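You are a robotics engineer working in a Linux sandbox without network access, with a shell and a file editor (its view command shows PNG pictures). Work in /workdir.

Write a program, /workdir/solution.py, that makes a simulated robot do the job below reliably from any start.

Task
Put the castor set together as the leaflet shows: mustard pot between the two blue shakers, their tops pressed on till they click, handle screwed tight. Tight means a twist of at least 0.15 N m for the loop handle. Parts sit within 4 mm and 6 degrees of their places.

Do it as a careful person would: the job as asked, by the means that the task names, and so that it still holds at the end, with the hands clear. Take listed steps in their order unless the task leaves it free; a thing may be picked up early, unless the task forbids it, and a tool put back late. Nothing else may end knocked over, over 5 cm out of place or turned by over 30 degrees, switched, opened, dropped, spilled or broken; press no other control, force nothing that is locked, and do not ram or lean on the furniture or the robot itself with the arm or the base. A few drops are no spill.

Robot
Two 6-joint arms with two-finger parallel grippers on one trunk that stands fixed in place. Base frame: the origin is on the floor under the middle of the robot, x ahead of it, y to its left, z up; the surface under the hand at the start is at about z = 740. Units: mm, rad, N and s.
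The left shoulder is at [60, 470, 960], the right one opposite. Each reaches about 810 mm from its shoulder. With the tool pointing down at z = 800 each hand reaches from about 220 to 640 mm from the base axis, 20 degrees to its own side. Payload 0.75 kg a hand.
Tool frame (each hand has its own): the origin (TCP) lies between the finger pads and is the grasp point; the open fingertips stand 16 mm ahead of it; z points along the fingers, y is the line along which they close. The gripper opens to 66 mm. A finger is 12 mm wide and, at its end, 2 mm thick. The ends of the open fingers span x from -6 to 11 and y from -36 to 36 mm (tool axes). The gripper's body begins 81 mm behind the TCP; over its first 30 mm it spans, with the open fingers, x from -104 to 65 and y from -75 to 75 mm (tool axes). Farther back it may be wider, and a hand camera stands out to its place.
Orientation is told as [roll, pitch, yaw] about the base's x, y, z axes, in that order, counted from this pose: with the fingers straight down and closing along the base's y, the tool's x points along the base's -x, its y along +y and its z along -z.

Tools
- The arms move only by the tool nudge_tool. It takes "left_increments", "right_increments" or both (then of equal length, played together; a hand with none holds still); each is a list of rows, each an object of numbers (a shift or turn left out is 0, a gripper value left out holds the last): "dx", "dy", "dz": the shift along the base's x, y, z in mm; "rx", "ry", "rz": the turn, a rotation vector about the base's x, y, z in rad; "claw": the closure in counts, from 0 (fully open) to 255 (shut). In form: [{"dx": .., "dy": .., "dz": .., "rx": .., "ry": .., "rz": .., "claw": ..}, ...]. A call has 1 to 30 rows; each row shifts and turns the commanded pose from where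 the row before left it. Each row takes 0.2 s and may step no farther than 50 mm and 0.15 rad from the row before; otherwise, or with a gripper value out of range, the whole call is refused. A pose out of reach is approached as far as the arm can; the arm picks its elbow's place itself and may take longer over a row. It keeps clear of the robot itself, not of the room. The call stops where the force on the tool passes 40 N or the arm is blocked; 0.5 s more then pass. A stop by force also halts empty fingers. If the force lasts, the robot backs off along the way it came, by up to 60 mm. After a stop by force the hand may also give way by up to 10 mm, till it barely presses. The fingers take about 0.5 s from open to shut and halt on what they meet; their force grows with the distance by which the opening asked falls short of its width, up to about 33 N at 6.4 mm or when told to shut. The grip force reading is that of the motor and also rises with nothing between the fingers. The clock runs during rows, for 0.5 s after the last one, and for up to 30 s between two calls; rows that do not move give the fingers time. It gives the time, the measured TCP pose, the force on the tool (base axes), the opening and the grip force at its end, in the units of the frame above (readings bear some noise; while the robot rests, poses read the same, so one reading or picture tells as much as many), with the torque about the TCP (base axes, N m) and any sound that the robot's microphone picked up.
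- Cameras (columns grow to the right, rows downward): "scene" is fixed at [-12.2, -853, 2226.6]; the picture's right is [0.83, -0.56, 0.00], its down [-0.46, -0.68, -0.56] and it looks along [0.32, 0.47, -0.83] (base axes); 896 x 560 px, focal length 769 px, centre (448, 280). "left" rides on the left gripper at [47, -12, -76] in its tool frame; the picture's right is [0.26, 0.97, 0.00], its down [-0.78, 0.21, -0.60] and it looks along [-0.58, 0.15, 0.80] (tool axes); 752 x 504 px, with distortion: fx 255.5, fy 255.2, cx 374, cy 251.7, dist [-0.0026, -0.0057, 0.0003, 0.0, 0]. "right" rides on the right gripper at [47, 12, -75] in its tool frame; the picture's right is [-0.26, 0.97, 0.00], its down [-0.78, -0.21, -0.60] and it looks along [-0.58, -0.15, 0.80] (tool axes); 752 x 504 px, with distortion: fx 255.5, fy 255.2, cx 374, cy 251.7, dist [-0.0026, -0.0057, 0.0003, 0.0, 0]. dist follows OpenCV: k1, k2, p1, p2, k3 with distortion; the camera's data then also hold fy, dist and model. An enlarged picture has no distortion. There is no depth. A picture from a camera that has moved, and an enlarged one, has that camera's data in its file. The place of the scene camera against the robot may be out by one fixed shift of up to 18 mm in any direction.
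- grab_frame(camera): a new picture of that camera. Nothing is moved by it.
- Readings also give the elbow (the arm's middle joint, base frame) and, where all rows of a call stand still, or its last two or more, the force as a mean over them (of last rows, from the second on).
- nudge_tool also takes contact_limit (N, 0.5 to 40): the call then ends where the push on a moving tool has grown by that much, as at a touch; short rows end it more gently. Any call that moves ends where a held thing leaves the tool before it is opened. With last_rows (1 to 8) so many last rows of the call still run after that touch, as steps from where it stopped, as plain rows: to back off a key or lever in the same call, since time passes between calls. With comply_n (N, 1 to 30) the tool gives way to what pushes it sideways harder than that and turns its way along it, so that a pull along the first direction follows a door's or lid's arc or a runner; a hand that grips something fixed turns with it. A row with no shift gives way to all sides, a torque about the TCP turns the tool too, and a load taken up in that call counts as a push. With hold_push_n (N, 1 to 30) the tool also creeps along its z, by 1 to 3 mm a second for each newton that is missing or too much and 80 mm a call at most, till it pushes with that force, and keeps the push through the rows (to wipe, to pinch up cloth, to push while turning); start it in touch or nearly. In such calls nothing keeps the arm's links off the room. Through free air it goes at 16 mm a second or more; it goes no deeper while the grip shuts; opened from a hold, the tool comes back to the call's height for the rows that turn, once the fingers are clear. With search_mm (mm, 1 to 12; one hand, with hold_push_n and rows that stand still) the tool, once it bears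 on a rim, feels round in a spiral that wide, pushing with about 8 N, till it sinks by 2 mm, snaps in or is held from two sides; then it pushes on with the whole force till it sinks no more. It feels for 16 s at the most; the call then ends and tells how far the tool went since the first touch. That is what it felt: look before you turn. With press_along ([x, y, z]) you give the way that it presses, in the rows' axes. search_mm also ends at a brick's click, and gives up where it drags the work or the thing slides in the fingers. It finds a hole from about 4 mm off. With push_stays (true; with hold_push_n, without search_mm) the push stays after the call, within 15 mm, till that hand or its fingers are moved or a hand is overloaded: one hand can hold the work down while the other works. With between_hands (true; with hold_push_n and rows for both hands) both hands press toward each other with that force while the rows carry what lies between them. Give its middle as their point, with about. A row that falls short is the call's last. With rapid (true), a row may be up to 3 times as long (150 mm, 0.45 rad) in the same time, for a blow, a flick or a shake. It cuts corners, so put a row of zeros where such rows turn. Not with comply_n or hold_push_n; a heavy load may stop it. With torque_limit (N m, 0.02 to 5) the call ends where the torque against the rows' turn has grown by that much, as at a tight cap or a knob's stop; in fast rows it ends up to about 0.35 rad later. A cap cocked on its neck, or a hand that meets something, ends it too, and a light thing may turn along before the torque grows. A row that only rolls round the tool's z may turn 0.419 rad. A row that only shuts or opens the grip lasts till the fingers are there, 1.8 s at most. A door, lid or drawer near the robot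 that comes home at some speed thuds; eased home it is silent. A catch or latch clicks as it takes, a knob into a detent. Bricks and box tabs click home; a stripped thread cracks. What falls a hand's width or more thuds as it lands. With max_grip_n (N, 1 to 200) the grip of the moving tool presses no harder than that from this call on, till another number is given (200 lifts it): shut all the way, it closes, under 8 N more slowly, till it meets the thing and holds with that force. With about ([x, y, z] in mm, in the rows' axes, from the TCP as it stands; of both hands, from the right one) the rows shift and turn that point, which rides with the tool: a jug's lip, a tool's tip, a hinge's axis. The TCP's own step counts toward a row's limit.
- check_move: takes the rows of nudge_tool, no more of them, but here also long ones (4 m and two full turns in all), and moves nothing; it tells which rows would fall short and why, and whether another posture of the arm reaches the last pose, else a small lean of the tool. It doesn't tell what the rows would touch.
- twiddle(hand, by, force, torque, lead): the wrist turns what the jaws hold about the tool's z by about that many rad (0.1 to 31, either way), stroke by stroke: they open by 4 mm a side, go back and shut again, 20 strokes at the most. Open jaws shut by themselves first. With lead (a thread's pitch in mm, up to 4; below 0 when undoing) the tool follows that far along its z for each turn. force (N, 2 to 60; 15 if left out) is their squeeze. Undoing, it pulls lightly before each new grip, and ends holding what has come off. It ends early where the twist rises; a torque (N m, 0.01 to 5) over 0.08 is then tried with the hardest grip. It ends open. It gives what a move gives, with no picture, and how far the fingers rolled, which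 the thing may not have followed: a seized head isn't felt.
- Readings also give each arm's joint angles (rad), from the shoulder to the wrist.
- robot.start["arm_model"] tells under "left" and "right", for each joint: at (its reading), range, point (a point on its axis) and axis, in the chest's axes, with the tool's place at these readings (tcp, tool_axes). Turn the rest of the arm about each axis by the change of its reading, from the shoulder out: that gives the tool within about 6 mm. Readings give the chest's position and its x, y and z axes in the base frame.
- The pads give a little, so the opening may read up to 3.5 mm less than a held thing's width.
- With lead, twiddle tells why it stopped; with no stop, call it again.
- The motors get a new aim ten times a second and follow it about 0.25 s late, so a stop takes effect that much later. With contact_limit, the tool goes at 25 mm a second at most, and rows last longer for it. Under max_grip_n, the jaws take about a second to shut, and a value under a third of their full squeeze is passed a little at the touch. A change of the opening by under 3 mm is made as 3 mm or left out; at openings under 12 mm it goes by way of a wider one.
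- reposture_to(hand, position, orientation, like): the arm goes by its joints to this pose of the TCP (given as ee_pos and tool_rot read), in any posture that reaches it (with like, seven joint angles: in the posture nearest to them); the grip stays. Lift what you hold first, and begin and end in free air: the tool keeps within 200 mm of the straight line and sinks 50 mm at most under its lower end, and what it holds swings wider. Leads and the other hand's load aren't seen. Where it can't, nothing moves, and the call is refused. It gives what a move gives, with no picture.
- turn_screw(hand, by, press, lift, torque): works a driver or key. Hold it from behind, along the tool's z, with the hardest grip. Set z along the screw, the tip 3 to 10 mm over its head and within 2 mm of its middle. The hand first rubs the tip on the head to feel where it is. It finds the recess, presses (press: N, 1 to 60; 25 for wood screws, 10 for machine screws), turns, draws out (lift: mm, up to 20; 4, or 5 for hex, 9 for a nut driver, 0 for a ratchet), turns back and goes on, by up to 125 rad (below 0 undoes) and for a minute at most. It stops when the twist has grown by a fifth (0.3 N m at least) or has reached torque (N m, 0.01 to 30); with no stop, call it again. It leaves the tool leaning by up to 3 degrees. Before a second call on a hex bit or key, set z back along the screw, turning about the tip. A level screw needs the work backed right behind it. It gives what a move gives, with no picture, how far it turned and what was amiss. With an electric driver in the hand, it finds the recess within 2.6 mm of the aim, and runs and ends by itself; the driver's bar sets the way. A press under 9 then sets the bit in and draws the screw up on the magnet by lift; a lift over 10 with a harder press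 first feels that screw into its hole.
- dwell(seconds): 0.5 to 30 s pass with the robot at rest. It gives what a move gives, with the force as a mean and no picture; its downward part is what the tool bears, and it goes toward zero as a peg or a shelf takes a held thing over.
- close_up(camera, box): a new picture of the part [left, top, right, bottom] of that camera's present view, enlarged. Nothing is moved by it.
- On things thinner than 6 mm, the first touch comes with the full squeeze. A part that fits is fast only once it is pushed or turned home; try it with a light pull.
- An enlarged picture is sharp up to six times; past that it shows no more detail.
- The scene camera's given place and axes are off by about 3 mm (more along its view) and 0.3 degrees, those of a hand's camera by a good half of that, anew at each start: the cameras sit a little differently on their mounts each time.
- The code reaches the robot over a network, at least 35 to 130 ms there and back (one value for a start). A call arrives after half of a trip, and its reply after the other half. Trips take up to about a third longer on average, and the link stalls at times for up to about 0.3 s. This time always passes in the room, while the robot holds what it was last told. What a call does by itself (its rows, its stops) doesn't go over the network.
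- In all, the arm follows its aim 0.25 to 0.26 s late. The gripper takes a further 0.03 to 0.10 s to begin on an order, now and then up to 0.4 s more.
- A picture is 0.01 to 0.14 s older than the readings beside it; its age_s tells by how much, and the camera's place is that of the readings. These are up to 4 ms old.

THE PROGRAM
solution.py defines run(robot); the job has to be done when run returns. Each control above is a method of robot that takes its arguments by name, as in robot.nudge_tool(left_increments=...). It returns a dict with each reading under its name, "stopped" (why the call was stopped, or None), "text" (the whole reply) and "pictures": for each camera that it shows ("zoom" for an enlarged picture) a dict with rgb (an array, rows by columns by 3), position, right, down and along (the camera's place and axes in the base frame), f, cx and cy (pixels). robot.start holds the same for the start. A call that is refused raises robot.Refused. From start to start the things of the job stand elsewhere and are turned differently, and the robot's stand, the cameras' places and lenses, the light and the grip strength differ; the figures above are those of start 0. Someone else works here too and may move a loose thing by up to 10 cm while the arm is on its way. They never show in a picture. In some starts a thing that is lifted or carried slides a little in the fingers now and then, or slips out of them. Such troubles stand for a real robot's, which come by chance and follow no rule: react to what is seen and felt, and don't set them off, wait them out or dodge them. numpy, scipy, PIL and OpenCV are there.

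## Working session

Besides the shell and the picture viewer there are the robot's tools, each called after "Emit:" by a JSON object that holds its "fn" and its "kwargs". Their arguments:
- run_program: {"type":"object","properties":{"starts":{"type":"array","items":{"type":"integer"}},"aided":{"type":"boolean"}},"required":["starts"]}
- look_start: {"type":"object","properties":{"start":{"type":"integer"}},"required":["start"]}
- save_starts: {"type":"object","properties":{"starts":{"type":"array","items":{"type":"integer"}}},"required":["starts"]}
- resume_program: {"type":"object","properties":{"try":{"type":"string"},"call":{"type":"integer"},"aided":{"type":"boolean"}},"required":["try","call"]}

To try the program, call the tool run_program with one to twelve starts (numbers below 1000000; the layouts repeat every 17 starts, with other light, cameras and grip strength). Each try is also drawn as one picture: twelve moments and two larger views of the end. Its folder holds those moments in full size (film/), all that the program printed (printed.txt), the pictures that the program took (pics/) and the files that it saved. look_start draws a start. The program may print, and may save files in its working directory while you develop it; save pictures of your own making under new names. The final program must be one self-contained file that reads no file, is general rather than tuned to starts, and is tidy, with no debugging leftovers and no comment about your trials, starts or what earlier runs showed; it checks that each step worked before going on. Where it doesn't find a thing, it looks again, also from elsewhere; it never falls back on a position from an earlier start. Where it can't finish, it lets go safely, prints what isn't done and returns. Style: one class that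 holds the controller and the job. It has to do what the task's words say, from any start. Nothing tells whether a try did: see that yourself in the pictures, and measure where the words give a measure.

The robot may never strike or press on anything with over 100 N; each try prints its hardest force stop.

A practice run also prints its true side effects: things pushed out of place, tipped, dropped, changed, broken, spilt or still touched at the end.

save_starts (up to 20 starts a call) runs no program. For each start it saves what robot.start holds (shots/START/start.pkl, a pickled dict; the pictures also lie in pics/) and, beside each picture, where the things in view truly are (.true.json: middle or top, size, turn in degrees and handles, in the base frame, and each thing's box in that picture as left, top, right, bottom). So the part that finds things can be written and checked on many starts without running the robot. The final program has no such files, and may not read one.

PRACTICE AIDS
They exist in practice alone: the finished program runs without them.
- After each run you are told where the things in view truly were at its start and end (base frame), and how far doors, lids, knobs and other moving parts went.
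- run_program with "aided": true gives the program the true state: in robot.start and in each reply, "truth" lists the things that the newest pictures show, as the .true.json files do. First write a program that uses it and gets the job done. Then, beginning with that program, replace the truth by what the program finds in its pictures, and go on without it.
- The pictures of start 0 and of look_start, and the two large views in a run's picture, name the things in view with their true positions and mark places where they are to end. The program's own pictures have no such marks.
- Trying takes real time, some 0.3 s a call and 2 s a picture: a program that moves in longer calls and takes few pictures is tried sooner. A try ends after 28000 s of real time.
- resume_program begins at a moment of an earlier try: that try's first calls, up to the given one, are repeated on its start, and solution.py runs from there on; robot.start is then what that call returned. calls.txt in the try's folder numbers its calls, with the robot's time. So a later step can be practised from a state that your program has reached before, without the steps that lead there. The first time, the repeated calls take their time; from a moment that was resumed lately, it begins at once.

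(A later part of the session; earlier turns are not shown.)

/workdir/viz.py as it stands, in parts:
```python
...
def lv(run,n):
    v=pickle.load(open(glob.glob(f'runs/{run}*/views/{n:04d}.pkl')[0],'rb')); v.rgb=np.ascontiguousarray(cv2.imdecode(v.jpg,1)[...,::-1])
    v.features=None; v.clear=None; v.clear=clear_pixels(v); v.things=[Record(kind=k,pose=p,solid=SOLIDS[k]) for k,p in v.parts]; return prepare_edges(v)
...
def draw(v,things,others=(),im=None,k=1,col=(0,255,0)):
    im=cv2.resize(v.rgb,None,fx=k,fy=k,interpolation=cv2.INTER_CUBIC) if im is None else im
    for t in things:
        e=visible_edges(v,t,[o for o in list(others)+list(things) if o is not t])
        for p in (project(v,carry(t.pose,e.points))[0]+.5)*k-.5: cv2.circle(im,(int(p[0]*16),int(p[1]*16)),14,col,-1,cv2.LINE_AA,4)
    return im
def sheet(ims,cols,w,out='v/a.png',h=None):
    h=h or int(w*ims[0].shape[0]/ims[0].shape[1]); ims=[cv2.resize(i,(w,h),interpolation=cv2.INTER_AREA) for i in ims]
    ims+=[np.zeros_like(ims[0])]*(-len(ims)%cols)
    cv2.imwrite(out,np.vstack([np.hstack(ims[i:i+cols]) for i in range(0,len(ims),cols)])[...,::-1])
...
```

```bash
cd /workdir; cp -r src old/src_run034; cp solution.py old/solution_034.py; H=12 W=150 ./lg 034 s | grep -v "put together"
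```

```text
== /workdir/runs/034_start17/calls.log 1018 1560.4 cpu 97 MB 341 14:19
211    # doubt lid right 0.21 124 [0.2 0.  0.1] [211]
277    # doubt cruet right 0.65 161 [ 4.9 -0.8 -0.9] [277]
277    # doubt lid right 0.1 273 [-0.  -0.1 -0. ] [277]
753    # RIM handle
767    # RIM handle
1003    # doubt top scene 0.49 206 [4.5 0.6 0.2] [1003]
== /workdir/runs/034_start18/calls.log 1128 1704.1 cpu 119 MB 334 14:23
340 340 nudge right=6 497.1 [ 611.7 -251.6  831.5] F [5.5, 4.6, 0.7] T [-0.14, 0.31, -0.14] w 0.0 22.3 stopped in row 6 (right hand): the held thing l
340    # TROUBLE the right arm was stopped: stopped in row 6 (right hand): the held thing left the tool; the commanded pose is now the measured one 
473    # doubt handle scene 0.46 319 [-3.4  3.2  1.1] [471, 472, 473]
513    # RIM stopper
531    # doubt handle right 0.13 402 [ 0.  -0.1 -0.3] [531]
583    # doubt handle right 0.19 362 [-0.2 -0.9 -3.4] [583]
748    # TROUBLE the stand is no longer where it was 
1101    # doubt stopper scene 0.25 189 [5.2 0.  0.5] [1101]
1101    # doubt top scene 0.54 174 [ 6.1 -3.6 -0.8] [1101]
1101    # doubt lid scene 0.08 215 [0.  0.2 0.1] [1101]
== /workdir/runs/034_start19/calls.log 964 1446.3 cpu 96 MB 350 14:14
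104    # doubt top right 0.17 234 [-0.6 -0.4 -0.1] [104]
104    # doubt top right 0.22 229 [-0.7 -0.2 -0. ] [104]
621    # TROUBLE the stand is no longer where it was 
928    # doubt cruet scene 0.43 219 [-3.4  4.   0.8] [928]
928    # doubt stopper scene 0.48 197 [0.3 5.7 1.9] [928]
928    # doubt stopper scene 0.48 197 [-2.8  3.9  0.9] [928]
928    # doubt top scene 0.49 180 [4.9 6.3 2.4] [928]
928    # doubt lid scene 0.39 225 [3.8 2.4 0.8] [928]
929    # doubt shaker left 0.29 264 [ 6.1  5.8 -0.3] [929]
== /workdir/runs/034_start21/calls.log 996 1459.0 cpu 92 MB 338 14:16
589    # RIM top
632    # TROUBLE the top does not sit in its seat 
676    # RIM lid
973    # doubt top scene 0.54 155 [0.  6.6 0.8] [973]
973    # doubt lid scene 0.46 219 [0.8 5.6 0.6] [973]
974    # doubt top right 0.31 176 [3.1 3.8 1.1] [974]
974    # doubt handle right 0.2 316 [-0.   0.1  0. ] [974]
== /workdir/runs/034_start22/calls.log 999 1516.0 cpu 101 MB 343 14:17
304    # doubt cruet scene 0.51 291 [-4.4  1.6 -0.2] [302, 303, 304]
499    # doubt shaker left 0.5 371 [ 3.8  2.6 -0.3] [499]
600    # doubt lid left 0.18 177 [-0.6  0.1  0.2] [600]
974    # doubt stand scene 0.45 1380 [ 3.9 -2.4  0.3] [974]
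974    # doubt pot scene 0.32 165 [ 3.5 -3.7  0.1] [974]
974    # doubt stopper scene 0.4 200 [ 4.8 -1.9  0.2] [974]
974    # doubt top scene 0.52 213 [ 5.4 -1.8  0.1] [974]
974    # doubt lid scene 0.24 212 [ 2.4 -8.2 -1.1] [974]
== /workdir/runs/034_start24/calls.log 892 1304.4 cpu 92 MB 343 14:05
149    # TROUBLE the frame does not sit in its seat 
239    # doubt top left 0.21 170 [-0.6  0.2 -0.1] [239]
277    # doubt top right 0.15 134 [ 0.1 -0.1  0.1] [277]
333    # doubt top right 0.19 229 [ 0.1 -0.5 -0.1] [333]
333    # doubt top right 0.16 235 [-0.8 -0.7 -0.1] [333]
800    # RIM handle
821    # TROUBLE the stand is no longer where it was 
869    # TROUBLE the stand is no longer where it was 
872 872 nudge left=12 1257.5 [465.8  97.2 884.6] F [-5.0, 3.0, -15.2] T [0.02, -0.53, -0.05] w 14.4 26.9 stopped in row 3 (left hand): the force on th
872    # TROUBLE the left arm was stopped: stopped in row 3 (left hand): the force on the tool passed its limit at 40 N (the readings are from after t
875 875 nudge left=12 1263.8 [460.5 101.6 863.5] F [0.9, 0.7, -9.3] T [-0.22, -0.07, -0.09] w 14.8 26.9 stopped in row 8 (left hand): the force on the
875    # TROUBLE the left arm was stopped: stopped in row 8 (left hand): the force on the tool passed its limit at 40 N (the readings are from after t
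Not done: the handle is not in its seat; the handle is not tight
== /workdir/runs/034_start26/calls.log 1033 1653.2 cpu 96 MB 337 14:22
164    # TROUBLE the cruet is not in the fingers as it should be 
516    # doubt lid left 0.16 258 [-0.3  0.1 -0.1] [516]
566    # doubt top left 0.2 149 [ 1.1 -0.8  0.2] [566]
566    # doubt lid left 0.13 197 [-0.5 -0.1 -0. ] [566]
1010    # doubt top scene 0.5 203 [0.9 5.4 1.3] [1010]
1011    # doubt shaker right 0.38 213 [2.1 5.4 0.5] [1011]
1012    # doubt pot left 0.3 193 [-4.4  4.1  0.1] [1012]
== /workdir/runs/034_start27/calls.log 1003 1524.8 cpu 96 MB 349 14:18
331    # doubt stopper left 0.19 217 [-0.2 -0.4  0.2] [331]
378    # doubt pot left 0.07 228 [ 0.6 -0.8  1.6] [378]
378    # doubt stopper left 0.11 200 [ 0.1  0.3 -1.5] [378]
378    # doubt stopper left 0.13 208 [-3.   0.1 -0.2] [378]
378    # doubt lid left 0.19 174 [-1.2  0.3 -1.7] [378]
611    # doubt lid left 0.21 251 [-0.4 -0.4  0.4] [611]
975    # doubt stand scene 0.37 1333 [9.1 2.6 0.2] [975]
975    # doubt frame scene 0.1 1057 [-0.5 -0.2  0. ] [975]
975    # doubt cruet scene 0.08 264 [-5.6 -0.9 -0.1] [975]
975    # doubt pot scene 0.28 161 [4.4 1.3 0.4] [975]
975    # doubt stopper scene 0.37 197 [ 5.   4.5 -1. ] [975]
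975    # doubt stopper scene 0.08 194 [-4.4 -1.4  0. ] [975]
== /workdir/runs/034_start28/calls.log 1078 1659.2 cpu 95 MB 329 14:23
96    # doubt cruet right 0.62 499 [ 1.5  5.1 -3. ] [95, 96]
134    # TROUBLE the frame is no longer where it was 
758 758 nudge left=6 1159.8 [440.  499.4 785.1] F [-2.3, -0.4, 0.5] T [-0.06, -0.04, 0.06] w 0.0 24.1 stopped in row 6 (left hand): the held thing lef
758    # TROUBLE the left arm was stopped: stopped in row 6 (left hand): the held thing left the tool; the commanded pose is now the measured one 
1063    # doubt top scene 0.46 94 [ 7.5 -1.6 -0.2] [1063]
1063    # doubt lid scene 0.33 224 [ 3.5 -5.3 -1.8] [1063]
1064    # doubt pot left 0.26 174 [ 4.2 -6.1  0.7] [1064]
== /workdir/runs/034_start29/calls.log 1081 1635.5 cpu 96 MB 334 14:24
102    # TROUBLE the frame is no longer where it was 
152    # RIM frame
167    # RIM frame
450    # doubt lid scene 0.12 183 [-3.   0.1 -0.2] [449, 450]
679    # TROUBLE the shaker is no longer where it was 
846    # RIM handle
== /workdir/runs/034_start30/calls.log 994 1549.7 cpu 96 MB 347 14:20
413    # doubt top left 0.09 189 [-0.4 -0.2  0.1] [413]
624    # TROUBLE the stand is no longer where it was 
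697    # TROUBLE the stand is no longer where it was 
971    # doubt handle scene 0.19 324 [ 0.9 -0.   0.2] [971]
== /workdir/runs/034_start37/calls.log 856 1196.1 cpu 86 MB 357 14:07
838    # doubt top scene 0.61 207 [-1.5 -6.1  0.6] [838]
```

```bash
cd /workdir && W=190 ./lg 034_start24 765 892 | grep -v "settled\|unchecked" | grep -vE "nudge (left|right)=3 " | cut -c1-190 | head -120
```

```text
   # host pot 0.52 [-0.6  0.8 -0.2]
   #   view left 763 0.42 102 [-0.2 -0.4  0.1]
   #   view right 764 0.39 60 [-0.2  0.  -0. ]
   #   view scene 765 0.5 206 [ 0.   0.1 -0.2]
   # check lid 0.47 [ 0.5 -0.9 -0.8] 0.09 [763, 764, 765]
   #   seat [ 0.7 -0.1 -0.8] 0.09
   # CHECKPOINT  768 cpu 87 MB 343 14:00
   # PLAN handle left 1 1.02 pitch -60 33 [466.   93.6 817. ] 0
769 nudge left=2 max_grip_n=200 1074.9 [488.6 131.9 867.6] F [11.4, -11.6, -4.3] T [0.18, 0.0, 0.07] w 26.9 0.0 
770 nudge left=30 1081.5 [551.8 394.9 815.6] F [-14.7, 6.1, 2.6] T [-0.09, -0.13, -0.09] w 26.9 0.0 
771 nudge left=1 1082.2 [551.9 394.9 815.5] F [-15.3, 4.6, 2.1] T [-0.09, -0.08, -0.12] w 26.9 0.0 
   # before grasp handle 0.37 1271 [0.1 0.2 0.9] [0.2 0.7 0. ] [772, 773, 774]
778 nudge left=9 1088.4 [540.7 426.4 768.3] F [4.4, -2.4, 3.7] T [0.09, 0.27, 0.2] w 26.9 0.1 
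781 nudge left=2 max_grip_n=200 1091.9 [539.3 428.8 765.7] F [-9.2, 3.9, 2.5] T [-0.34, -0.26, -0.09] w 16.0 27.4 
782 nudge left=6 1093.6 [539.4 428.9 791.1] F [19.0, -5.1, -8.0] T [-0.08, -0.3, -0.18] w 16.0 27.4 
783 nudge left=30 1100.3 [ 467.2  100.1 1001. ] F [13.7, -6.8, -3.5] T [-0.03, 0.07, -0.29] w 16.0 27.1 
784 nudge left=7 1102.2 [463.  101.1 891.1] F [-2.9, 1.9, 3.7] T [-0.06, 0.06, -0.03] w 16.0 26.9 
   # host stand 0.26 [-0.6  0.3  0.3]
   #   view left 785 0.28 87 [0.  0.  0.1]
   #   view right 786 0.22 18 [-0.3  0.1 -0. ]
   # held handle 0.5 745 [-2.6 -1.  -2.3] [-0.6  1.7 -0.3] [785, 786]
787 nudge left=6 1104.2 [465.9 100.6 869.7] F [-3.1, 0.9, 4.2] T [0.31, -0.15, 0.16] w 16.0 26.8 
790 nudge right=14 1107.8 [ 373.8   18.2 1036.9] F [-3.8, -13.5, -3.1] T [0.06, 0.08, 0.06] w 37.4 0.1 
   # host stand 0.51 [ 0.9 -0.3  0.1]
   #   view left 788 0.0 0 [0. 0. 0.]
   #   view right 789 0.25 18 [-0.8  0.2 -0. ]
   #   view right 791 0.52 95 [ 0.2 -0.2 -0.1]
   # held handle 0.47 1065 [-1.3 -0.3  0.5] [ 0.3 -1.3 -0.1] [788, 789, 791]
799 nudge left=5 1117.7 [470.4  98.7 862. ] F [-9.3, 5.1, 6.0] T [0.25, -0.08, 0.14] w 16.0 26.9 
800 nudge left=7 1119.7 [469.1  99.6 861.8] F [13.9, -7.8, 1.7] T [-0.33, 0.03, -0.11] w 16.0 26.7 
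   # lowered 3 [ 3.2 -0.9  9.9]
   # RIM handle
801 nudge left=4 1121.0 [466.5  98.9 873.1] F [9.6, -6.0, -9.6] T [-0.14, 0.09, -0.07] w 16.0 26.9 
804 nudge right=18 1125.4 [ 534.3 -136.7  940.6] F [11.6, 5.6, -1.7] T [-0.12, -0.23, -0.17] w 37.4 0.0 
   # host stand 0.46 [-0.6 -0.   0.3]
   #   view left 802 0.1 13 [0.1 0.  0.1]
   #   view right 803 0.51 96 [ 0.2 -0.3 -0.1]
   #   view right 805 0.38 51 [-0.2  0.   0.2]
   # held handle 0.47 1126 [0.7 0.2 0.5] [-0.  -0.1 -0. ] [802, 803, 805]
813 nudge left=5 1135.3 [467.1 100.  860.4] F [-2.3, -0.2, 7.5] T [0.11, 0.0, 0.18] w 16.0 27.4 
814 nudge left=6 1137.1 [465.6 100.8 854.5] F [0.2, 0.2, 2.9] T [-0.5, 0.11, -0.2] w 16.0 26.9 
   # lowered 3 [-0.1  0.8  1.4]
815 nudge left=4 1138.4 [465.7 100.3 854.1] F [-5.8, 7.4, 12.4] T [0.39, 0.02, 0.13] w 16.0 26.5 
816 nudge left=6 1140.2 [465.7 100.5 854.1] F [-3.1, 3.1, 9.3] T [-0.26, 0.16, -0.13] w 16.0 26.9 
   # lowered -2 [0.4 0.2 1. ]
817 nudge left=5 1141.7 [465.6 100.5 854.3] F [-11.2, 4.3, -0.2] T [0.09, -0.04, 0.28] w 16.0 27.1 
818 nudge left=2 max_grip_n=200 1142.9 [467.3 100.2 855.7] F [-4.2, 2.0, 0.3] T [0.0, 0.0, -0.09] w 23.8 0.1 
819 nudge left=14 1146.2 [458.7 154.7 886.9] F [10.9, -7.0, -7.1] T [0.16, -0.13, 0.31] w 23.8 0.0 
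   # host stand 0.0 [0. 0. 0.]
   # TROUBLE the stand is no longer where it was 
822 dwell seconds=2 1149.0 [458.4 154.9 887.1] F [8.8, -4.6, -7.1] T [0.11, -0.11, 0.17] w 23.8 0.0 
823 nudge left=8 1151.1 [451.7 189.4 907.2] F [10.1, -5.3, -6.9] T [0.14, -0.13, 0.35] w 23.8 0.0 
824 nudge right=8 1153.3 [ 538.6 -164.4  970.3] F [1.6, 1.1, -7.6] T [0.19, -0.22, -0.21] w 37.4 0.0 
825 nudge left=18 1157.4 [ 298.2  509.1 1019.5] F [10.6, 1.0, 2.7] T [-0.07, -0.36, -0.07] w 23.8 0.0 
826 nudge right=18 1161.6 [ 298.6 -509.2 1020.6] F [9.9, -0.9, 2.6] T [0.12, 0.1, 0.01] w 37.4 0.1 
828 nudge left=30 1168.7 [ 391.2  143.8 1084.1] F [-10.1, 13.8, -8.7] T [-0.26, -0.25, -0.08] w 23.8 0.0 
831 nudge left=21 1174.7 [342.2 197.6 954.8] F [8.3, -9.9, 0.8] T [0.3, 0.17, -0.08] w 23.8 0.1 
833 nudge left=21 1179.6 [ 282.4   88.  1117.8] F [-4.8, 14.5, -9.6] T [-0.32, -0.03, -0.16] w 23.8 0.1 
835 nudge left=12 1182.7 [209.  -14.2 957.5] F [-0.1, 13.8, 0.3] T [0.24, 0.12, 0.25] w 23.8 0.1 
837 nudge right=18 1187.0 [ 492.  -131.3  941. ] F [-15.1, -8.3, 0.1] T [-0.16, 0.22, 0.24] w 37.4 0.0 
839 nudge right=10 1189.6 [ 315.6 -218.8  980.8] F [10.4, 7.0, 1.5] T [-0.17, 0.33, 0.04] w 37.4 0.1 
841 nudge left=26 1195.5 [ 297.8  507.6 1020. ] F [10.6, -0.5, 3.9] T [0.05, 0.12, 0.05] w 23.8 0.1 
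842 nudge right=20 1200.1 [226.3 -87.7 937.7] F [-1.6, -9.4, 0.8] T [-0.04, -0.12, -0.06] w 37.4 0.0 
844 nudge right=30 1206.8 [ 524.6 -209.5  933.1] F [-14.4, -3.4, -0.5] T [-0.17, -0.32, -0.18] w 37.4 0.0 
845 nudge right=6 1208.5 [ 548.8 -220.5  949.2] F [-15.9, -3.4, 0.1] T [-0.17, -0.23, -0.08] w 37.4 0.0 
847 nudge left=30 1215.5 [ 567.2  375.2 1007. ] F [-27.2, -2.4, -2.7] T [0.18, -0.24, 0.28] w 23.8 0.1 
848 nudge left=5 1217.1 [ 570.2  373.  1001.2] F [-17.9, -0.8, -0.4] T [0.11, -0.05, 0.05] w 23.8 0.0 
850 nudge right=28 1223.4 [ 85.1  44.6 983.2] F [-2.2, 17.1, -1.0] T [-0.23, -0.02, -0.21] w 37.4 0.1 
   # follow 2 0.7 [-0.9 -0.7  0. ] -0.78 None
   # where it was stand 0.42
   # CHECKPOINT  851 cpu 92 MB 343 14:05
   # PLAN handle left 1 0.02 pitch -10 33 [465.4  93.4 817.5] 0
852 nudge left=2 max_grip_n=200 1226.6 [ 570.3  373.  1000.9] F [-24.6, -2.7, -2.5] T [0.14, -0.23, 0.28] w 26.9 0.0 
853 nudge left=30 1233.2 [ 448.3  102.8 1001.2] F [3.1, -1.8, 5.5] T [0.14, 0.29, 0.05] w 26.9 0.1 
854 nudge left=4 1234.6 [447.9 100.7 959.6] F [-2.7, 2.4, 3.1] T [0.08, 0.22, 0.02] w 26.9 0.0 
   # before grasp handle 0.47 725 [ 0.4 -1.  -0.6] [-0.3  0.  -0.1] [855, 856]
858 nudge left=12 1238.9 [465.7  92.8 865.4] F [1.7, -1.2, 4.6] T [0.26, 0.27, 0.06] w 26.9 0.0 
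865 nudge left=2 max_grip_n=200 1247.0 [465.9  92.9 860.4] F [-11.9, 12.0, -0.1] T [-0.4, -0.23, 0.01] w 14.8 26.7 
866 nudge left=7 1248.9 [459.1  99.1 868.1] F [-6.0, 6.3, -25.0] T [-0.21, -0.28, -0.08] w 14.4 26.9 
867 nudge left=12 1251.9 [468.6  94.9 884.7] F [2.4, -1.7, -24.6] T [0.0, -0.25, 0.0] w 14.4 27.2 
   # host stand 0.15 [ 6.7  4.9 -0.3]
   # TROUBLE the stand is no longer where it was 
870 dwell seconds=2 1254.7 [468.7  94.7 885.6] F [4.7, -4.3, -24.8] T [0.02, -0.21, 0.02] w 14.4 26.7 
871 nudge left=6 1256.4 [469.   94.8 897.9] F [3.2, -3.1, -28.8] T [-0.15, -0.43, -0.02] w 14.4 26.7 
872 nudge left=12 1257.5 [465.8  97.2 884.6] F [-5.0, 3.0, -15.2] T [0.02, -0.53, -0.05] w 14.4 26.9 stopped in row 3 (left hand): the force on the tool passed its limit at 40 N (the reading
   # TROUBLE the left arm was stopped: stopped in row 3 (left hand): the force on the tool passed its limit at 40 N (the readings are from after the stop); the commanded pose is now the meas
873 dwell seconds=2 1260.0 [465.2  98.1 881.1] F [-6.9, 5.3, -14.2] T [0.02, -0.56, -0.09] w 14.4 27.1  stops so far: 1, the hardest at 40 N
874 nudge left=6 1261.8 [464.8  99.5 890.4] F [-11.5, 9.6, -22.9] T [-0.12, -0.58, -0.03] w 14.4 27.2  stops so far: 1, the hardest at 40 N
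875 nudge left=12 1263.8 [460.5 101.6 863.5] F [0.9, 0.7, -9.3] T [-0.22, -0.07, -0.09] w 14.8 26.9 stopped in row 8 (left hand): the force on the tool passed its limit at 40 N (the readings
   # TROUBLE the left arm was stopped: stopped in row 8 (left hand): the force on the tool passed its limit at 40 N (the readings are from after the stop); the commanded pose is now the meas
876 dwell seconds=2 1266.3 [460.6 101.9 863.3] F [-8.6, 8.8, -9.0] T [-0.49, -0.03, -0.05] w 14.4 27.0  stops so far: 2, the hardest at 40 N
877 nudge left=6 1268.1 [458.4 104.7 869.3] F [-6.4, 8.7, -22.6] T [-0.23, -0.38, -0.06] w 14.4 26.6  stops so far: 2, the hardest at 40 N
878 nudge left=7 1269.6 [465.1 102.9 863.2] F [-7.0, 10.2, -7.6] T [-0.39, -0.44, -0.05] w 14.8 26.8 stopped in row 5 (left hand): the force on the tool passed its limit at 40 N (the reading
   # TROUBLE the left arm was stopped: stopped in row 5 (left hand): the force on the tool passed its limit at 40 N (the readings are from after the stop); the commanded pose is now the meas
879 dwell seconds=2 1272.1 [465.  103.  863.2] F [-6.8, 7.7, -6.1] T [-0.4, -0.45, -0.03] w 14.8 26.8  stops so far: 3, the hardest at 40 N
880 nudge left=6 1273.8 [458.5 103.7 870.4] F [-13.4, 12.9, -19.7] T [-0.18, -0.47, -0.11] w 14.0 26.8  stops so far: 3, the hardest at 40 N
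881 nudge left=5 1275.1 [466.7 101.8 867.2] F [-12.1, 14.2, -7.7] T [-0.56, -0.39, -0.04] w 14.4 27.1 stopped in row 4 (left hand): the force on the tool passed its limit at 40 N (the readin
882 dwell seconds=2 1277.7 [466.7 101.8 867.2] F [-10.4, 11.7, -6.7] T [-0.5, -0.4, -0.07] w 14.4 27.3  stops so far: 4, the hardest at 40 N
883 nudge left=6 1279.4 [463.  103.5 874.1] F [-12.4, 12.8, -18.9] T [-0.31, -0.42, -0.06] w 13.7 27.2  stops so far: 4, the hardest at 40 N
884 nudge left=5 1281.0 [466.8 100.  873.9] F [26.1, -24.4, -10.8] T [0.28, 0.36, 0.02] w 13.7 27.6  stops so far: 4, the hardest at 40 N
885 nudge left=6 1282.7 [468.4  95.7 874.1] F [17.0, -13.2, -8.0] T [0.57, 0.1, 0.1] w 13.7 27.0  stops so far: 4, the hardest at 40 N
886 nudge left=4 1284.1 [468.5  95.6 874.2] F [18.1, -15.4, -12.3] T [0.41, 0.19, 0.05] w 13.7 27.5  stops so far: 4, the hardest at 40 N
887 nudge left=2 max_grip_n=200 1285.2 [470.2  90.5 894.2] F [6.7, -8.1, -3.4] T [0.28, 0.18, 0.04] w 23.4 0.1  stops so far: 4, the hardest at 40 N
888 nudge left=20 1289.8 [ 452.1   92.5 1023.3] F [-0.6, 1.5, -8.5] T [-0.19, -0.28, -0.04] w 23.4 0.0  stops so far: 4, the hardest at 40 N
889 nudge left=9 1292.2 [447.5 102.3 987.8] F [1.2, -1.2, 4.5] T [0.18, 0.3, 0.02] w 23.4 0.1  stops so far: 4, the hardest at 40 N
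890 nudge right=7 1294.1 [  66.6   21.9 1011.5] F [-2.3, 16.2, -1.3] T [0.27, 0.03, 0.26] w 37.4 0.0  stops so far: 4, the hardest at 40 N
891 nudge left=19 1298.5 [ 298.4  508.4 1019.2] F [9.9, -0.2, 4.8] T [0.09, 0.38, 0.06] w 23.4 0.1  stops so far: 4, the hardest at 40 N
892 nudge right=27 1304.4 [ 298.2 -506.5 1019.6] F [11.4, -0.2, 2.4] T [-0.16, -0.34, 0.0] w 37.4 0.1  stops so far: 4, the hardest at 40 N
```

```bash
cd /workdir && for s in 18 19 30 28 29 26 21 24; do echo "== $s"; awk '/^[0-9]/{n=$1} /#/ && !/settled|unchecked|CHECKP/{b[i++%7]=n" "$0} /TROUBLE/ && !/stopped/{for(k=i-6;k<i;k++) print b[k%7]; print ""}' runs/034_start$s/calls.log | cut -c1-150 | head -24; done
```

```text
== 18
744    #   view left 742 0.27 151 [0.1 0.  0.1]
744    #   view right 743 0.21 64 [-0.2  0.  -0.2]
744    #   view scene 744 0.0 0 [0. 0. 0.]
744    # held handle 0.41 1125 [-1.4 -1.   0.1] [ 1.8  0.8 -1. ] [742, 743, 744]
748    # host stand 0.18 [-3.7 -1.7  0.3]
748    # TROUBLE the stand is no longer where it was 

== 19
608    #   view right 608 0.59 162 [ 0.5 -0.4  0.1]
608    # held handle 0.36 589 [-0.4  0.2  0.1] [ 0.1 -1.1  0.1] [606, 608]
613    # lowered 3 [-0.5  0.1  4.4]
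615    # lowered -2 [-0.3  0.1  2.3]
621    # host stand 0.0 [0. 0. 0.]
621    # TROUBLE the stand is no longer where it was 

== 30
602    # check lid 0.45 [-0.9  0.5 -0.3] 0.85 [600, 601, 602]
602    #   seat [ 0.3 -0.3 -1.5] 0.85
605    # PLAN handle left 1 2.64 pitch -90 90.5 [504.9 -20.2 816.9] 0
609    # before grasp handle 0.55 679 [-0.5  0.4  2. ] [2.9 0.6 0.7] [608, 609]
624    # host stand 0.0 [0. 0. 0.]
624    # TROUBLE the stand is no longer where it was 

681    #   view right 681 0.59 189 [-0.1  0.2 -0. ]
681    # held handle 0.4 438 [ 0.9 -0.9 -1. ] [ 0.2  1.1 -0.3] [679, 681]
690    # lowered 3 [-0.3  2.8  2. ]
692    # lowered -2 [0.5 0.6 1.3]
697    # host stand 0.0 [0. 0. 0.]
697    # TROUBLE the stand is no longer where it was 

== 28
108    # PLAN stand [48.  0.  0.] left 0.05 -10.0
113    # before grasp stand 0.56 2820 [-0.5  0.   0.5] [-0. -0. -0.] [111, 112, 113]
127    # set down 0.55 [460.3  47.2 787.9] 0.0 None
130    # PLAN frame left 1 0.07 pitch -20 18 [460.3  47.2 791.5] 0
134    # before grasp frame 0.1 3748 [ 5.4 -0.9  3.8] [-1.3  1.  -0.7] [133, 134]
134    # TROUBLE the frame is no longer where it was 

== 29
94    # found lid 0.51 [ 400.  -397.9  757.2] 0.0 None
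94    # found stopper 0.51 [ 424.5 -154.3  769. ] 0.0 None
94    # found stopper 0.45 [ 550.6 -302.2  769.1] 0.0 None
98    # PLAN frame left 1 0.16 pitch -30 18 [530.7  48.4 791.4] 0
102    # before grasp frame 0.06 3024 [-1.  -5.3  3.8] [ 2.   0.1 -0.1] [101, 102]
102    # TROUBLE the frame is no longer where it was 

654    # lowered -3 [-0.4 -1.9 -0.7]
659    # set down 0.59 [295.2   2.1 752.1] 0.0 None
663    # PLAN top left 1 0.84 pitch 30 11 [559.2  97.5 827.3] 0
670    # before grasp top 0.65 319 [ 0.1  0.1 -0. ] [ 0.  0. -0.] [669, 670]
679    # host shaker 0.0 [0. 0. 0.]
679    # TROUBLE the shaker is no longer where it was 

== 26
160    # held cruet 0.38 180 [-2.8  1.5 -5. ] [ 0.9 -3.5  0.7] [160]
164    # host frame 0.49 [0.2 0.  0.2]
164    #   view right 162 0.65 481 [0. 0. 0.]
164    #   view left 164 0.44 377 [-0.3 -0.8  1.2]
164    # held cruet 0.16 450 [-0.1 -0.3 -8.3] [-0.1 -3.7 -0. ] [162, 164]
164    # TROUBLE the cruet is not in the fingers as it should be 

== 21
632    #   view left 628 0.33 228 [0. 0. 0.]
632    #   view right 629 0.37 215 [-0.  -0.1  0. ]
632    #   view right 632 0.38 145 [0.1 0.4 0.7]
632    # check top 0.44 [-0.2  0.   0.1] 1.64 [628, 629, 632]
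632    #   seat [ 3.4 -4.8 -1. ] 1.64
632    # TROUBLE the top does not sit in its seat 

== 24
149    #   view left 145 0.38 865 [-0.2 -0.1  0. ]
149    #   view right 146 0.38 1241 [-0.2  0.3 -0.2]
149    #   view scene 147 0.49 1342 [0.1 0.  0. ]
149    #   view right 149 0.44 1301 [ 0.1 -0.1  0.1]
149    # check frame 0.09 [-0.1 -0.2 -0.8] 0.29 [145, 146, 147, 149]
149    # TROUBLE the frame does not sit in its seat 

805    #   view right 805 0.38 51 [-0.2  0.   0.2]
805    # held handle 0.47 1126 [0.7 0.2 0.5] [-0.  -0.1 -0. ] [802, 803, 805]
814    # lowered 3 [-0.1  0.8  1.4]
816    # lowered -2 [0.4 0.2 1. ]
821    # host stand 0.0 [0. 0. 0.]
821    # TROUBLE the stand is no longer where it was 

851    # follow 2 0.7 [-0.9 -0.7  0. ] -0.78 None
851    # where it was stand 0.42
851    # PLAN handle left 1 0.02 pitch -10 33 [465.4  93.4 817.5] 0
856    # before grasp handle 0.47 725 [ 0.4 -1.  -0.6] [-0.3  0.  -0.1] [855, 856]
869    # host stand 0.15 [ 6.7  4.9 -0.3]
869    # TROUBLE the stand is no longer where it was 
```

```bash
cd /workdir && W=170 ./lg 034_start21 565 660 | grep -E "#|snap" | grep -v "settled\|unchecked" | cut -c1-170 | head -70
```

```text
   # host shaker 0.58 [ 0.2 -0.5 -0.1]
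   #   view right 573 0.54 138 [-0. -0.  0.]
   # held top 0.63 226 [1.9 0.2 2.4] [-0.6  0.3 -0.2] [573]
   # host shaker 0.41 [ 0.2 -3.6  0. ]
   #   view right 575 0.44 52 [ 0.4 -0.1 -0.1]
   #   view left 578 0.36 202 [-0.2 -0.  -0.1]
   # held top 0.54 371 [ 2.4 -0.2 -1.6] [-0.1  0.7 -0.1] [575, 578]
   # lowered 4 [-0.4 -0.6  9.9]
   # RIM top
   # host shaker 0.38 [-0.1  0.2 -0.1]
   #   view left 591 0.39 368 [-0.1 -0.1  0.2]
   #   view right 592 0.27 55 [-1.2  0.3  0.2]
   #   view left 594 0.49 294 [ 1.4  1.3 -0.4]
   # held top 0.52 481 [-1.2  0.5  0.6] [1.9 8.3 0.5] [591, 592, 594]
   # lowered 4 [-1.5 -0.1  3.8]
   # lowered -2 [-0.5 -0.5  1. ]
   # press 4 [ 1.1 -2.5 -1.3] [-3.2, -1.8, 6.0] False
   # press 10 [ 2.2 -3.3 -2.1] [5.1, 5.0, 14.2] False
622 nudge right=4 885.7 [499.8  17.1 863.5] F [5.1, 5.0, 18.8] T [-0.01, 0.24, 0.15] w 0.0 26.5  heard: snap
   # press 15 [ 1.3 -3.2 -2.5] [5.1, 5.0, 18.8] True
   # host shaker 0.47 [ 0.8  3.6 -0. ]
   #   view left 626 0.47 190 [ 0.3  0.2 -0. ]
   #   view right 627 0.35 178 [-0.4 -0.1  0.1]
   # check top 0.51 [ 5.4 -0.8 -2.3] 2.53 [626, 627]
   #   seat [ 3.6 -4.4 -1.1] 2.53
   # host shaker 0.36 [0.  0.4 0.1]
   #   view left 628 0.33 228 [0. 0. 0.]
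   #   view right 629 0.37 215 [-0.  -0.1  0. ]
   #   view right 632 0.38 145 [0.1 0.4 0.7]
   # check top 0.44 [-0.2  0.   0.1] 1.64 [628, 629, 632]
   #   seat [ 3.4 -4.8 -1. ] 1.64
   # TROUBLE the top does not sit in its seat 
   # where it was top 0.52 0.53
   #   seat [-0.6  0.9  1.3] 2.33
   # CHECKPOINT  648 cpu 80 MB 338 13:55
   # PLAN lid right 1 0.21 pitch -30 26 [530.2 -31.5 814.4] 0
   # before grasp lid 0.64 448 [ 0.3 -0.7 -0.7] [-0.  0. -0.] [651, 652]
```

```bash
cd /workdir && for s in 17 18 19 21 22 24 26 27 28 29 30 37; do echo "== $s $(grep -E '# press.*True' runs/034_start$s/calls.log | sed 's/   # press//; s/True/;/' | tr -s ' ' | tr '\n' ' ') | $(grep '# twist' runs/034_start$s/calls.log | tail -1 | awk '{print $3, $(NF-3), $(NF-2), $(NF-1), $NF}') | $(grep 'PLAN stroke' runs/034_start$s/calls.log | tail -1 | cut -d' ' -f7-9)"; done
```

```text
== 17  10 [-2.2 -0.4 -3.6] [2.5, 1.3, 14.6] ;  15 [-0.4 0.1 -2. ] [3.1, -3.1, 19.7] ;  | 19.44 0.00/5.4 0.25/5.4 0.48/5.8 0.68/7.5 | left 1.36 22.92
== 18  10 [ 3.6 -5.1 -2.3] [12.5, 8.0, 14.3] ;  15 [-1.2 1.5 -2.9] [5.0, -5.6, 19.8] ;  | 19.63 0.24/5.8 0.32/5.6 0.59/5.8 0.80/7.2 | left 1.16 20.05
== 19  15 [-2.3 -2.2 -3.3] [4.2, 4.1, 16.3] ;  | 19.63 0.17/5.0 0.21/5.0 0.53/5.0 0.69/5.0 | right 1.15 20.05
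== 21  10 [-0.9 -2.5 -3.5] [8.2, 7.9, 17.2] ;  15 [ 1.3 -3.2 -2.5] [5.1, 5.0, 18.8] ;  | 19.63 0.10/6.6 0.46/6.8 0.67/7.7 0.82/9.9 | right 1.41 22.92
== 22  10 [-1.3 -2.2 -2.7] [10.7, 6.7, 14.6] ;  15 [-0.9 0.8 -3. ] [3.8, -4.3, 20.2] ;  | 19.63 0.29/6.7 0.25/7.0 0.50/7.0 0.79/8.3 | left 1.66 28.65
== 24  10 [ 0.8 -2.9 0.1] [4.3, 2.9, 15.7] ;  15 [-2. 2.6 -2. ] [6.6, -5.2, 18.4] ;  |  | 
== 26  10 [-4.2 3.1 -1.4] [0.1, -1.6, 15.7] ;  | 22.56 0.09/4.9 0.31/4.9 0.51/5.3 0.72/6.5 | left 0.8 14.32
== 27  10 [ 1. -3. -1.1] [3.8, 2.1, 13.3] ;  15 [-1. 2.1 -1.8] [-4.3, 2.3, 16.0] ;  | 19.63 0.23/6.5 0.28/6.2 0.57/6.2 0.72/7.0 | left 1.57 25.78
== 28  15 [-1.6 -1.8 -4.4] [10.4, 10.3, 20.4] ;  | 22.58 0.00/5.5 0.28/5.5 0.51/5.7 0.74/7.0 | left 0.96 17.19
== 29  10 [-2.1 1.8 -0.7] [4.3, -4.4, 16.1] ;  | 19.44 0.00/7.0 0.35/6.7 0.60/7.8 0.74/10.1 | left 1.66 28.65
== 30  15 [ 0.7 -2.1 -1.2] [3.3, 1.3, 18.8] ;  15 [-0.2 -1.3 -3. ] [-6.3, -3.0, 18.6] ;  | 19.24 19.24 0.00/7.2 0.45/6.8 0.57/9.2 | right 1.66 28.65
== 37  15 [-1.1 -2.8 -3.4] [6.3, 7.1, 23.2] ;  15 [ 0.8 -4.5 -3.2] [-6.8, -4.5, 17.0] ;  | 19.74 0.12/4.8 0.30/4.8 0.45/5.1 0.64/6.9 | right 1.05 17.19
```

```bash
cd /workdir && for s in 19 26 28 29; do echo "== $s"; awk '/^[0-9]/{n=$1} /heard|PLAN top|# press|check top|PLAN lid/{print n, $0}' runs/034_start$s/calls.log | cut -c1-150; done; grep -h heard runs/034*/calls.log | sed 's/.*heard/heard/' | sort | uniq -c
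```

```text
== 19
430    # PLAN top right 1 0.83 pitch -20 11 [437.3  20.3 827.8] 0
480 480 nudge right=4 713.8 [432.8  17.  869.4] F [15.8, 21.4, -2.2] T [-0.31, 0.16, 0.01] w 0.0 24.8  heard: snap
486    # check top 0.68 [0.3 0.6 0. ] 0.32 [484, 485, 486]
489    # PLAN top right 1 0.83 pitch -20 11 [518.1 -53.3 828.1] 0
532    # press 4 [-1.  -1.2  3.2] [-3.3, -1.5, 2.4] False
533    # press 10 [-2.4 -2.6 -2.2] [2.1, 1.6, 9.4] False
534 534 nudge right=5 782.0 [515.9 -55.4 867.4] F [4.2, 4.1, 16.3] T [-0.27, 0.27, -0.02] w 0.0 25.7  heard: snap
534    # press 15 [-2.3 -2.2 -3.3] [4.2, 4.1, 16.3] True
540    # check top 0.64 [-1.  -0.5 -2.5] 1.11 [538, 539, 540]
542    # PLAN lid right 1 0.36 pitch 30 26 [503.4  10.2 816. ] 0
== 26
580    # PLAN top left 1 1.26 pitch -40 11 [507.3 196.2 827.2] 0
624    # press 4 [-4.   1.8 -0.8] [3.5, 0.2, 10.4] False
625 625 nudge left=7 1041.5 [504.4 202.5 866.9] F [0.1, -1.6, 15.7] T [-0.25, 0.01, 0.04] w 0.0 23.1  heard: snap
625    # press 10 [-4.2  3.1 -1.4] [0.1, -1.6, 15.7] True
630    # check top 0.65 [-0.2  0.5 -1.8] 0.56 [629, 630]
633    # PLAN top left 1 0.87 pitch -30 11 [582.5 116.  827.5] 0
667 667 nudge left=2 max_grip_n=200 1101.1 [579.3 121.5 844.2] F [17.5, -9.9, -2.3] T [0.1, 0.39, 0.0] w 38.4 0.1  heard: snap
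680    # check top 0.65 [-0.2  0.4 -0.3] 0.46 [678, 679, 680]
683    # PLAN lid left 1 0.96 pitch 30 26 [572.9 182.7 815.6] 0
== 28
505    # PLAN top right 1 0.9 pitch 30 11 [495.6   0.8 827.6] 0
552    # press 4 [-2.3 -1.9 -2.9] [-0.8, -0.5, 6.1] False
553    # press 10 [-1.9 -1.9 -3.5] [0.0, 0.9, 14.7] False
554 554 nudge right=4 858.2 [493.2  -4.2 864.3] F [10.4, 10.3, 20.4] T [-0.12, 0.22, 0.08] w 0.0 22.4  heard: snap
554    # press 15 [-1.6 -1.8 -4.4] [10.4, 10.3, 20.4] True
560    # check top 0.58 [-0.4 -1.6 -2.2] 0.52 [558, 559, 560]
564    # PLAN top right 2 3.12 pitch 0 11 [295.   5. 740.] 0
601    # PLAN top left 1 0.39 pitch 10 11 [457.9 105.4 827.9] 0
636 636 nudge left=2 max_grip_n=200 982.4 [457.4 108.1 846.3] F [9.9, -8.5, 0.7] T [0.21, 0.13, -0.06] w 38.3 0.0  heard: snap
647    # check top 0.64 [0.5 0.  0.5] 0.33 [646, 647]
650    # PLAN lid right 2 3.69 pitch -70 26 [ 490. -325.  765.] 0
674    # PLAN lid right 1 0.5 pitch -50 26 [514.1  66.1 816. ] 0
== 29
579    # PLAN top right 1 0.99 pitch -50 11 [535.4  -8.2 827.2] 0
618 618 nudge right=3 935.8 [532.6 -15.7 869.5] F [-16.0, -12.7, 2.0] T [0.06, 0.19, 0.14] w 0.0 24.0  heard: snap
629    # check top 0.66 [-0.8 -0.9 -1.4] 1.21 [627, 628, 629]
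632    # PLAN top right 2 3.5 pitch 0 11 [295.   5. 740.] 0
663    # PLAN top left 1 0.84 pitch 30 11 [559.2  97.5 827.3] 0
710    # PLAN top left 1 0.95 pitch -30 11 [558.4  98.2 827.3] 0
747    # press 4 [-1.6  0.5  0.4] [0.7, -0.6, 8.5] False
748 748 nudge left=4 1137.0 [555.6 100.6 868.3] F [4.3, -4.4, 16.1] T [0.06, 0.42, -0.05] w 0.0 21.3  heard: snap
748    # press 10 [-2.1  1.8 -0.7] [4.3, -4.4, 16.1] True
754    # check top 0.67 [-0.8  1.3 -2. ] 1.11 [752, 753, 754]
757    # PLAN lid right 1 2.36 pitch -50 26 [584.6  34.7 815.3] 0
     24 heard: snap
```

```bash
cd /workdir && W=170 ./lg 034_start26 658 677 | grep -v "view"; echo; W=170 ./lg 034_start19 468 484 | grep -v view; echo;  W=170 ./lg 034_start29 607 624 | grep -v view
```

```text
658 nudge left=3 1087.5 [580.2 119.7 857.1] F [-5.5, 2.0, 3.2] T [0.18, 0.2, -0.04] w 28.5 32.5 
659 nudge left=3 1088.8 [577.8 119.9 853.9] F [-8.8, 4.2, 0.0] T [-0.11, -0.37, 0.07] w 28.5 32.6 
660 nudge left=3 1090.0 [580.4 119.6 858.9] F [-15.9, 10.1, -0.7] T [-0.2, -0.29, 0.08] w 28.5 32.8 
   # settled 6 1.15 [ 0.9 -0.1  1.5]
661 nudge left=6 1091.8 [580.8 119.3 853.4] F [-13.5, 9.8, 2.5] T [0.05, 0.3, -0.02] w 28.5 32.8 
662 nudge left=5 1093.5 [578.4 121.  850.2] F [1.0, -0.6, 2.9] T [-0.08, -0.36, -0.02] w 28.5 32.7 
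663 nudge left=4 1094.9 [577.6 120.4 848.1] F [1.2, -1.7, 3.6] T [0.27, 0.35, -0.1] w 28.5 32.9 
   # lowered 4 [-2.2  0.9  3.6]
664 nudge left=5 1096.5 [581.2 119.8 846.4] F [10.4, -5.7, 6.8] T [0.21, 0.37, -0.06] w 28.5 32.5 
665 nudge left=4 1098.0 [580.7 120.  846.1] F [2.8, -1.8, 5.4] T [-0.24, -0.38, 0.09] w 28.5 32.9 
   # lowered -2 [1.3 0.5 1.7]
666 nudge left=6 1099.8 [580.2 120.3 846.5] F [4.8, -3.3, -3.3] T [-0.13, -0.37, 0.06] w 28.5 32.7 
667 nudge left=2 max_grip_n=200 1101.1 [579.3 121.5 844.2] F [17.5, -9.9, -2.3] T [0.1, 0.39, 0.0] w 38.4 0.1  heard: snap
668 nudge left=9 1103.5 [567.3 130.2 872.6] F [18.6, -11.6, -4.0] T [-0.2, -0.28, 0.07] w 38.4 0.0 
669 nudge left=2 max_grip_n=200 1104.8 [566.9 130.6 872.6] F [14.5, -8.4, -5.4] T [-0.22, -0.31, 0.08] w 0.0 22.5 
670 nudge left=7 1106.8 [582.7 120.  882.9] F [-19.0, 12.4, -0.8] T [-0.24, -0.25, 0.06] w 0.0 22.8 
671 nudge left=3 1108.1 [581.2 117.7 876.9] F [-11.8, 7.4, 1.3] T [0.19, 0.18, -0.08] w 0.0 22.7 
672 nudge left=3 1109.3 [580.9 119.5 872.5] F [3.4, -1.8, 4.6] T [-0.03, 0.05, 0.01] w 0.0 22.9 
673 nudge left=3 1110.5 [581.3 118.6 872.5] F [-5.8, 2.4, 2.7] T [0.22, 0.33, -0.07] w 0.0 23.1 
   # settled 3 0.77 [-0.1 -0.3 -1.9]
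674 nudge left=5 1112.3 [581.6 119.5 869.1] F [8.5, -4.4, 8.8] T [0.14, 0.41, -0.05] w 0.0 23.3 
675 nudge left=5 1113.9 [581.8 119.5 869.4] F [11.7, -7.4, 1.2] T [0.02, 0.02, 0.0] w 0.0 23.4 
676 nudge left=6 1115.7 [574.  126.1 892.9] F [17.0, -10.5, -4.2] T [-0.22, -0.24, 0.03] w 0.0 23.3 
677 nudge left=2 max_grip_n=200 1117.0 [571.7 126.1 892.1] F [20.1, -13.3, -2.2] T [0.28, 0.31, -0.05] w 39.9 0.1 

468 nudge right=6 698.0 [431.7  13.8 848.7] F [-1.5, -0.7, -3.6] T [0.24, -0.27, 0.0] w 28.1 32.7 
469 nudge right=2 max_grip_n=200 699.1 [432.   13.2 849. ] F [1.6, 1.5, -2.6] T [0.29, -0.13, 0.0] w 38.2 0.1 
470 nudge right=8 701.3 [426.8   3.9 875.6] F [13.8, 19.7, -2.6] T [0.11, -0.16, 0.0] w 38.2 0.1 
471 nudge right=2 max_grip_n=200 702.5 [426.3   2.7 875.4] F [10.6, 13.1, -4.2] T [0.28, -0.15, -0.08] w 0.0 25.4 
472 nudge right=6 704.2 [432.7  19.4 885.1] F [-13.8, -18.9, -0.1] T [0.22, -0.17, 0.0] w 0.0 25.3 
473 nudge right=3 705.4 [434.5  18.6 873.5] F [-9.6, -12.2, 1.1] T [-0.21, 0.2, 0.03] w 0.0 24.8 
474 nudge right=3 706.6 [434.9  17.8 873.1] F [-4.6, -4.8, 1.0] T [0.11, -0.18, 0.01] w 0.0 24.9 
475 nudge right=3 707.8 [433.9  18.4 873. ] F [-3.9, -5.8, 1.5] T [-0.03, -0.07, -0.04] w 0.0 25.2 
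476 nudge right=3 708.9 [434.6  17.1 873.4] F [-1.0, -1.5, 2.7] T [-0.23, 0.28, -0.02] w 0.0 25.3 
477 nudge right=3 710.1 [434.9  18.2 873.7] F [4.6, 5.6, 3.6] T [-0.28, 0.15, 0.09] w 0.0 24.6 
478 nudge right=3 711.3 [432.8  16.6 869.3] F [6.0, 8.0, 2.6] T [-0.3, 0.12, 0.03] w 0.0 24.9 
479 nudge right=3 712.5 [433.7  16.5 871. ] F [-10.3, -14.6, -2.9] T [0.31, -0.12, -0.04] w 0.0 25.0 
   # settled 6 1.88 [-0.7 -1.2 -2.8]
480 nudge right=4 713.8 [432.8  17.  869.4] F [15.8, 21.4, -2.2] T [-0.31, 0.16, 0.01] w 0.0 24.8  heard: snap
481 nudge right=5 715.4 [432.6  16.7 871.6] F [-1.6, -1.8, -1.9] T [-0.02, -0.12, 0.02] w 0.0 24.7 
482 nudge right=6 717.2 [432.7  13.4 901.1] F [1.3, 0.7, -8.0] T [0.32, -0.1, -0.06] w 0.0 24.2 
483 nudge right=2 max_grip_n=200 718.4 [434.1  13.8 905.3] F [16.7, 21.8, 0.3] T [-0.22, 0.27, -0.01] w 40.0 0.2 

607 nudge right=5 918.6 [532.2 -12.  848. ] F [-15.7, -12.1, 5.4] T [-0.12, 0.21, 0.3] w 27.8 30.3 
   # lowered 4 [-0.4  0.7  5.2]
608 nudge right=5 920.2 [533.6 -11.1 845.2] F [-9.2, -8.1, 5.1] T [-0.11, 0.23, 0.28] w 27.8 29.9 
609 nudge right=6 922.0 [533.6 -11.  844.7] F [15.3, 11.3, 6.8] T [0.0, 0.2, 0.18] w 27.8 30.1 
610 nudge right=3 923.2 [533.5 -11.1 844.7] F [14.0, 9.3, 6.6] T [0.0, 0.16, 0.21] w 27.8 29.4 
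   # lowered -2 [1.1 1.7 1.9]
611 nudge right=6 925.1 [533.8 -11.1 846.1] F [-5.4, -4.9, 0.2] T [0.1, -0.03, -0.09] w 27.8 30.2 
612 nudge right=2 max_grip_n=200 926.3 [533.8 -10.6 846.6] F [1.2, -0.7, 0.4] T [-0.13, 0.13, 0.27] w 37.7 0.0 
613 nudge right=9 928.7 [526.9 -34.7 864.5] F [17.0, 13.3, -6.9] T [-0.09, -0.29, -0.27] w 37.7 0.0 
614 nudge right=2 max_grip_n=200 929.9 [526.7 -35.3 864.1] F [7.1, 6.7, -6.8] T [0.07, -0.23, -0.32] w 0.0 22.9 
615 nudge right=8 932.1 [535.5 -13.7 884.5] F [1.3, -0.1, 3.5] T [-0.11, 0.16, 0.25] w 0.0 23.7 
616 nudge right=3 933.3 [534.4 -12.7 877.3] F [-0.8, -1.0, 4.1] T [-0.01, 0.06, 0.04] w 0.0 23.7 
617 nudge right=3 934.6 [530.3 -15.4 868.2] F [6.5, 4.3, 6.6] T [-0.09, 0.21, 0.3] w 0.0 23.2 
618 nudge right=3 935.8 [532.6 -15.7 869.5] F [-16.0, -12.7, 2.0] T [0.06, 0.19, 0.14] w 0.0 24.0  heard: snap
619 nudge right=3 937.0 [535.1 -13.9 873.9] F [-12.0, -9.3, 2.6] T [-0.09, -0.01, 0.06] w 0.0 23.4 
620 nudge right=3 938.2 [534.7 -13.7 873.9] F [-14.6, -10.9, 2.3] T [0.03, -0.26, -0.26] w 0.0 23.2 
621 nudge right=3 939.4 [534.3 -13.5 873.6] F [-8.6, -5.9, 2.2] T [0.1, -0.18, -0.19] w 0.0 23.1 
622 nudge right=3 940.6 [532.3 -14.6 871.9] F [-18.2, -12.7, 2.3] T [0.12, -0.26, -0.29] w 0.0 23.3 
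   # settled 6 1.8 [-1.4 -0.5 -1.6]
623 nudge right=5 942.2 [532.5 -14.8 868.2] F [4.8, 2.8, 4.8] T [-0.11, 0.21, 0.32] w 0.0 23.8 
624 nudge right=5 943.8 [532.7 -14.9 868.3] F [-2.2, 0.2, -1.5] T [-0.01, -0.3, -0.24] w 0.0 23.7 
```

```bash
cd /workdir && export OMP_NUM_THREADS=1 OPENBLAS_NUM_THREADS=1; cat > t.py <<'E'
from viz import *
ims=[]
for r,n in (('034_start17',277),('034_start19',104),('034_start27',378),('034_start26',566),('034_start30',413),('034_start18',531)):
    v=lv(r,n); im=draw(v,v.things); cv2.putText(im,f'{r[4:]} {n}',(5,30),0,1,(255,255,0),2); ims.append(im)
sheet(ims,3,640)
E
python3 t.py
```

```text
(no output)
```

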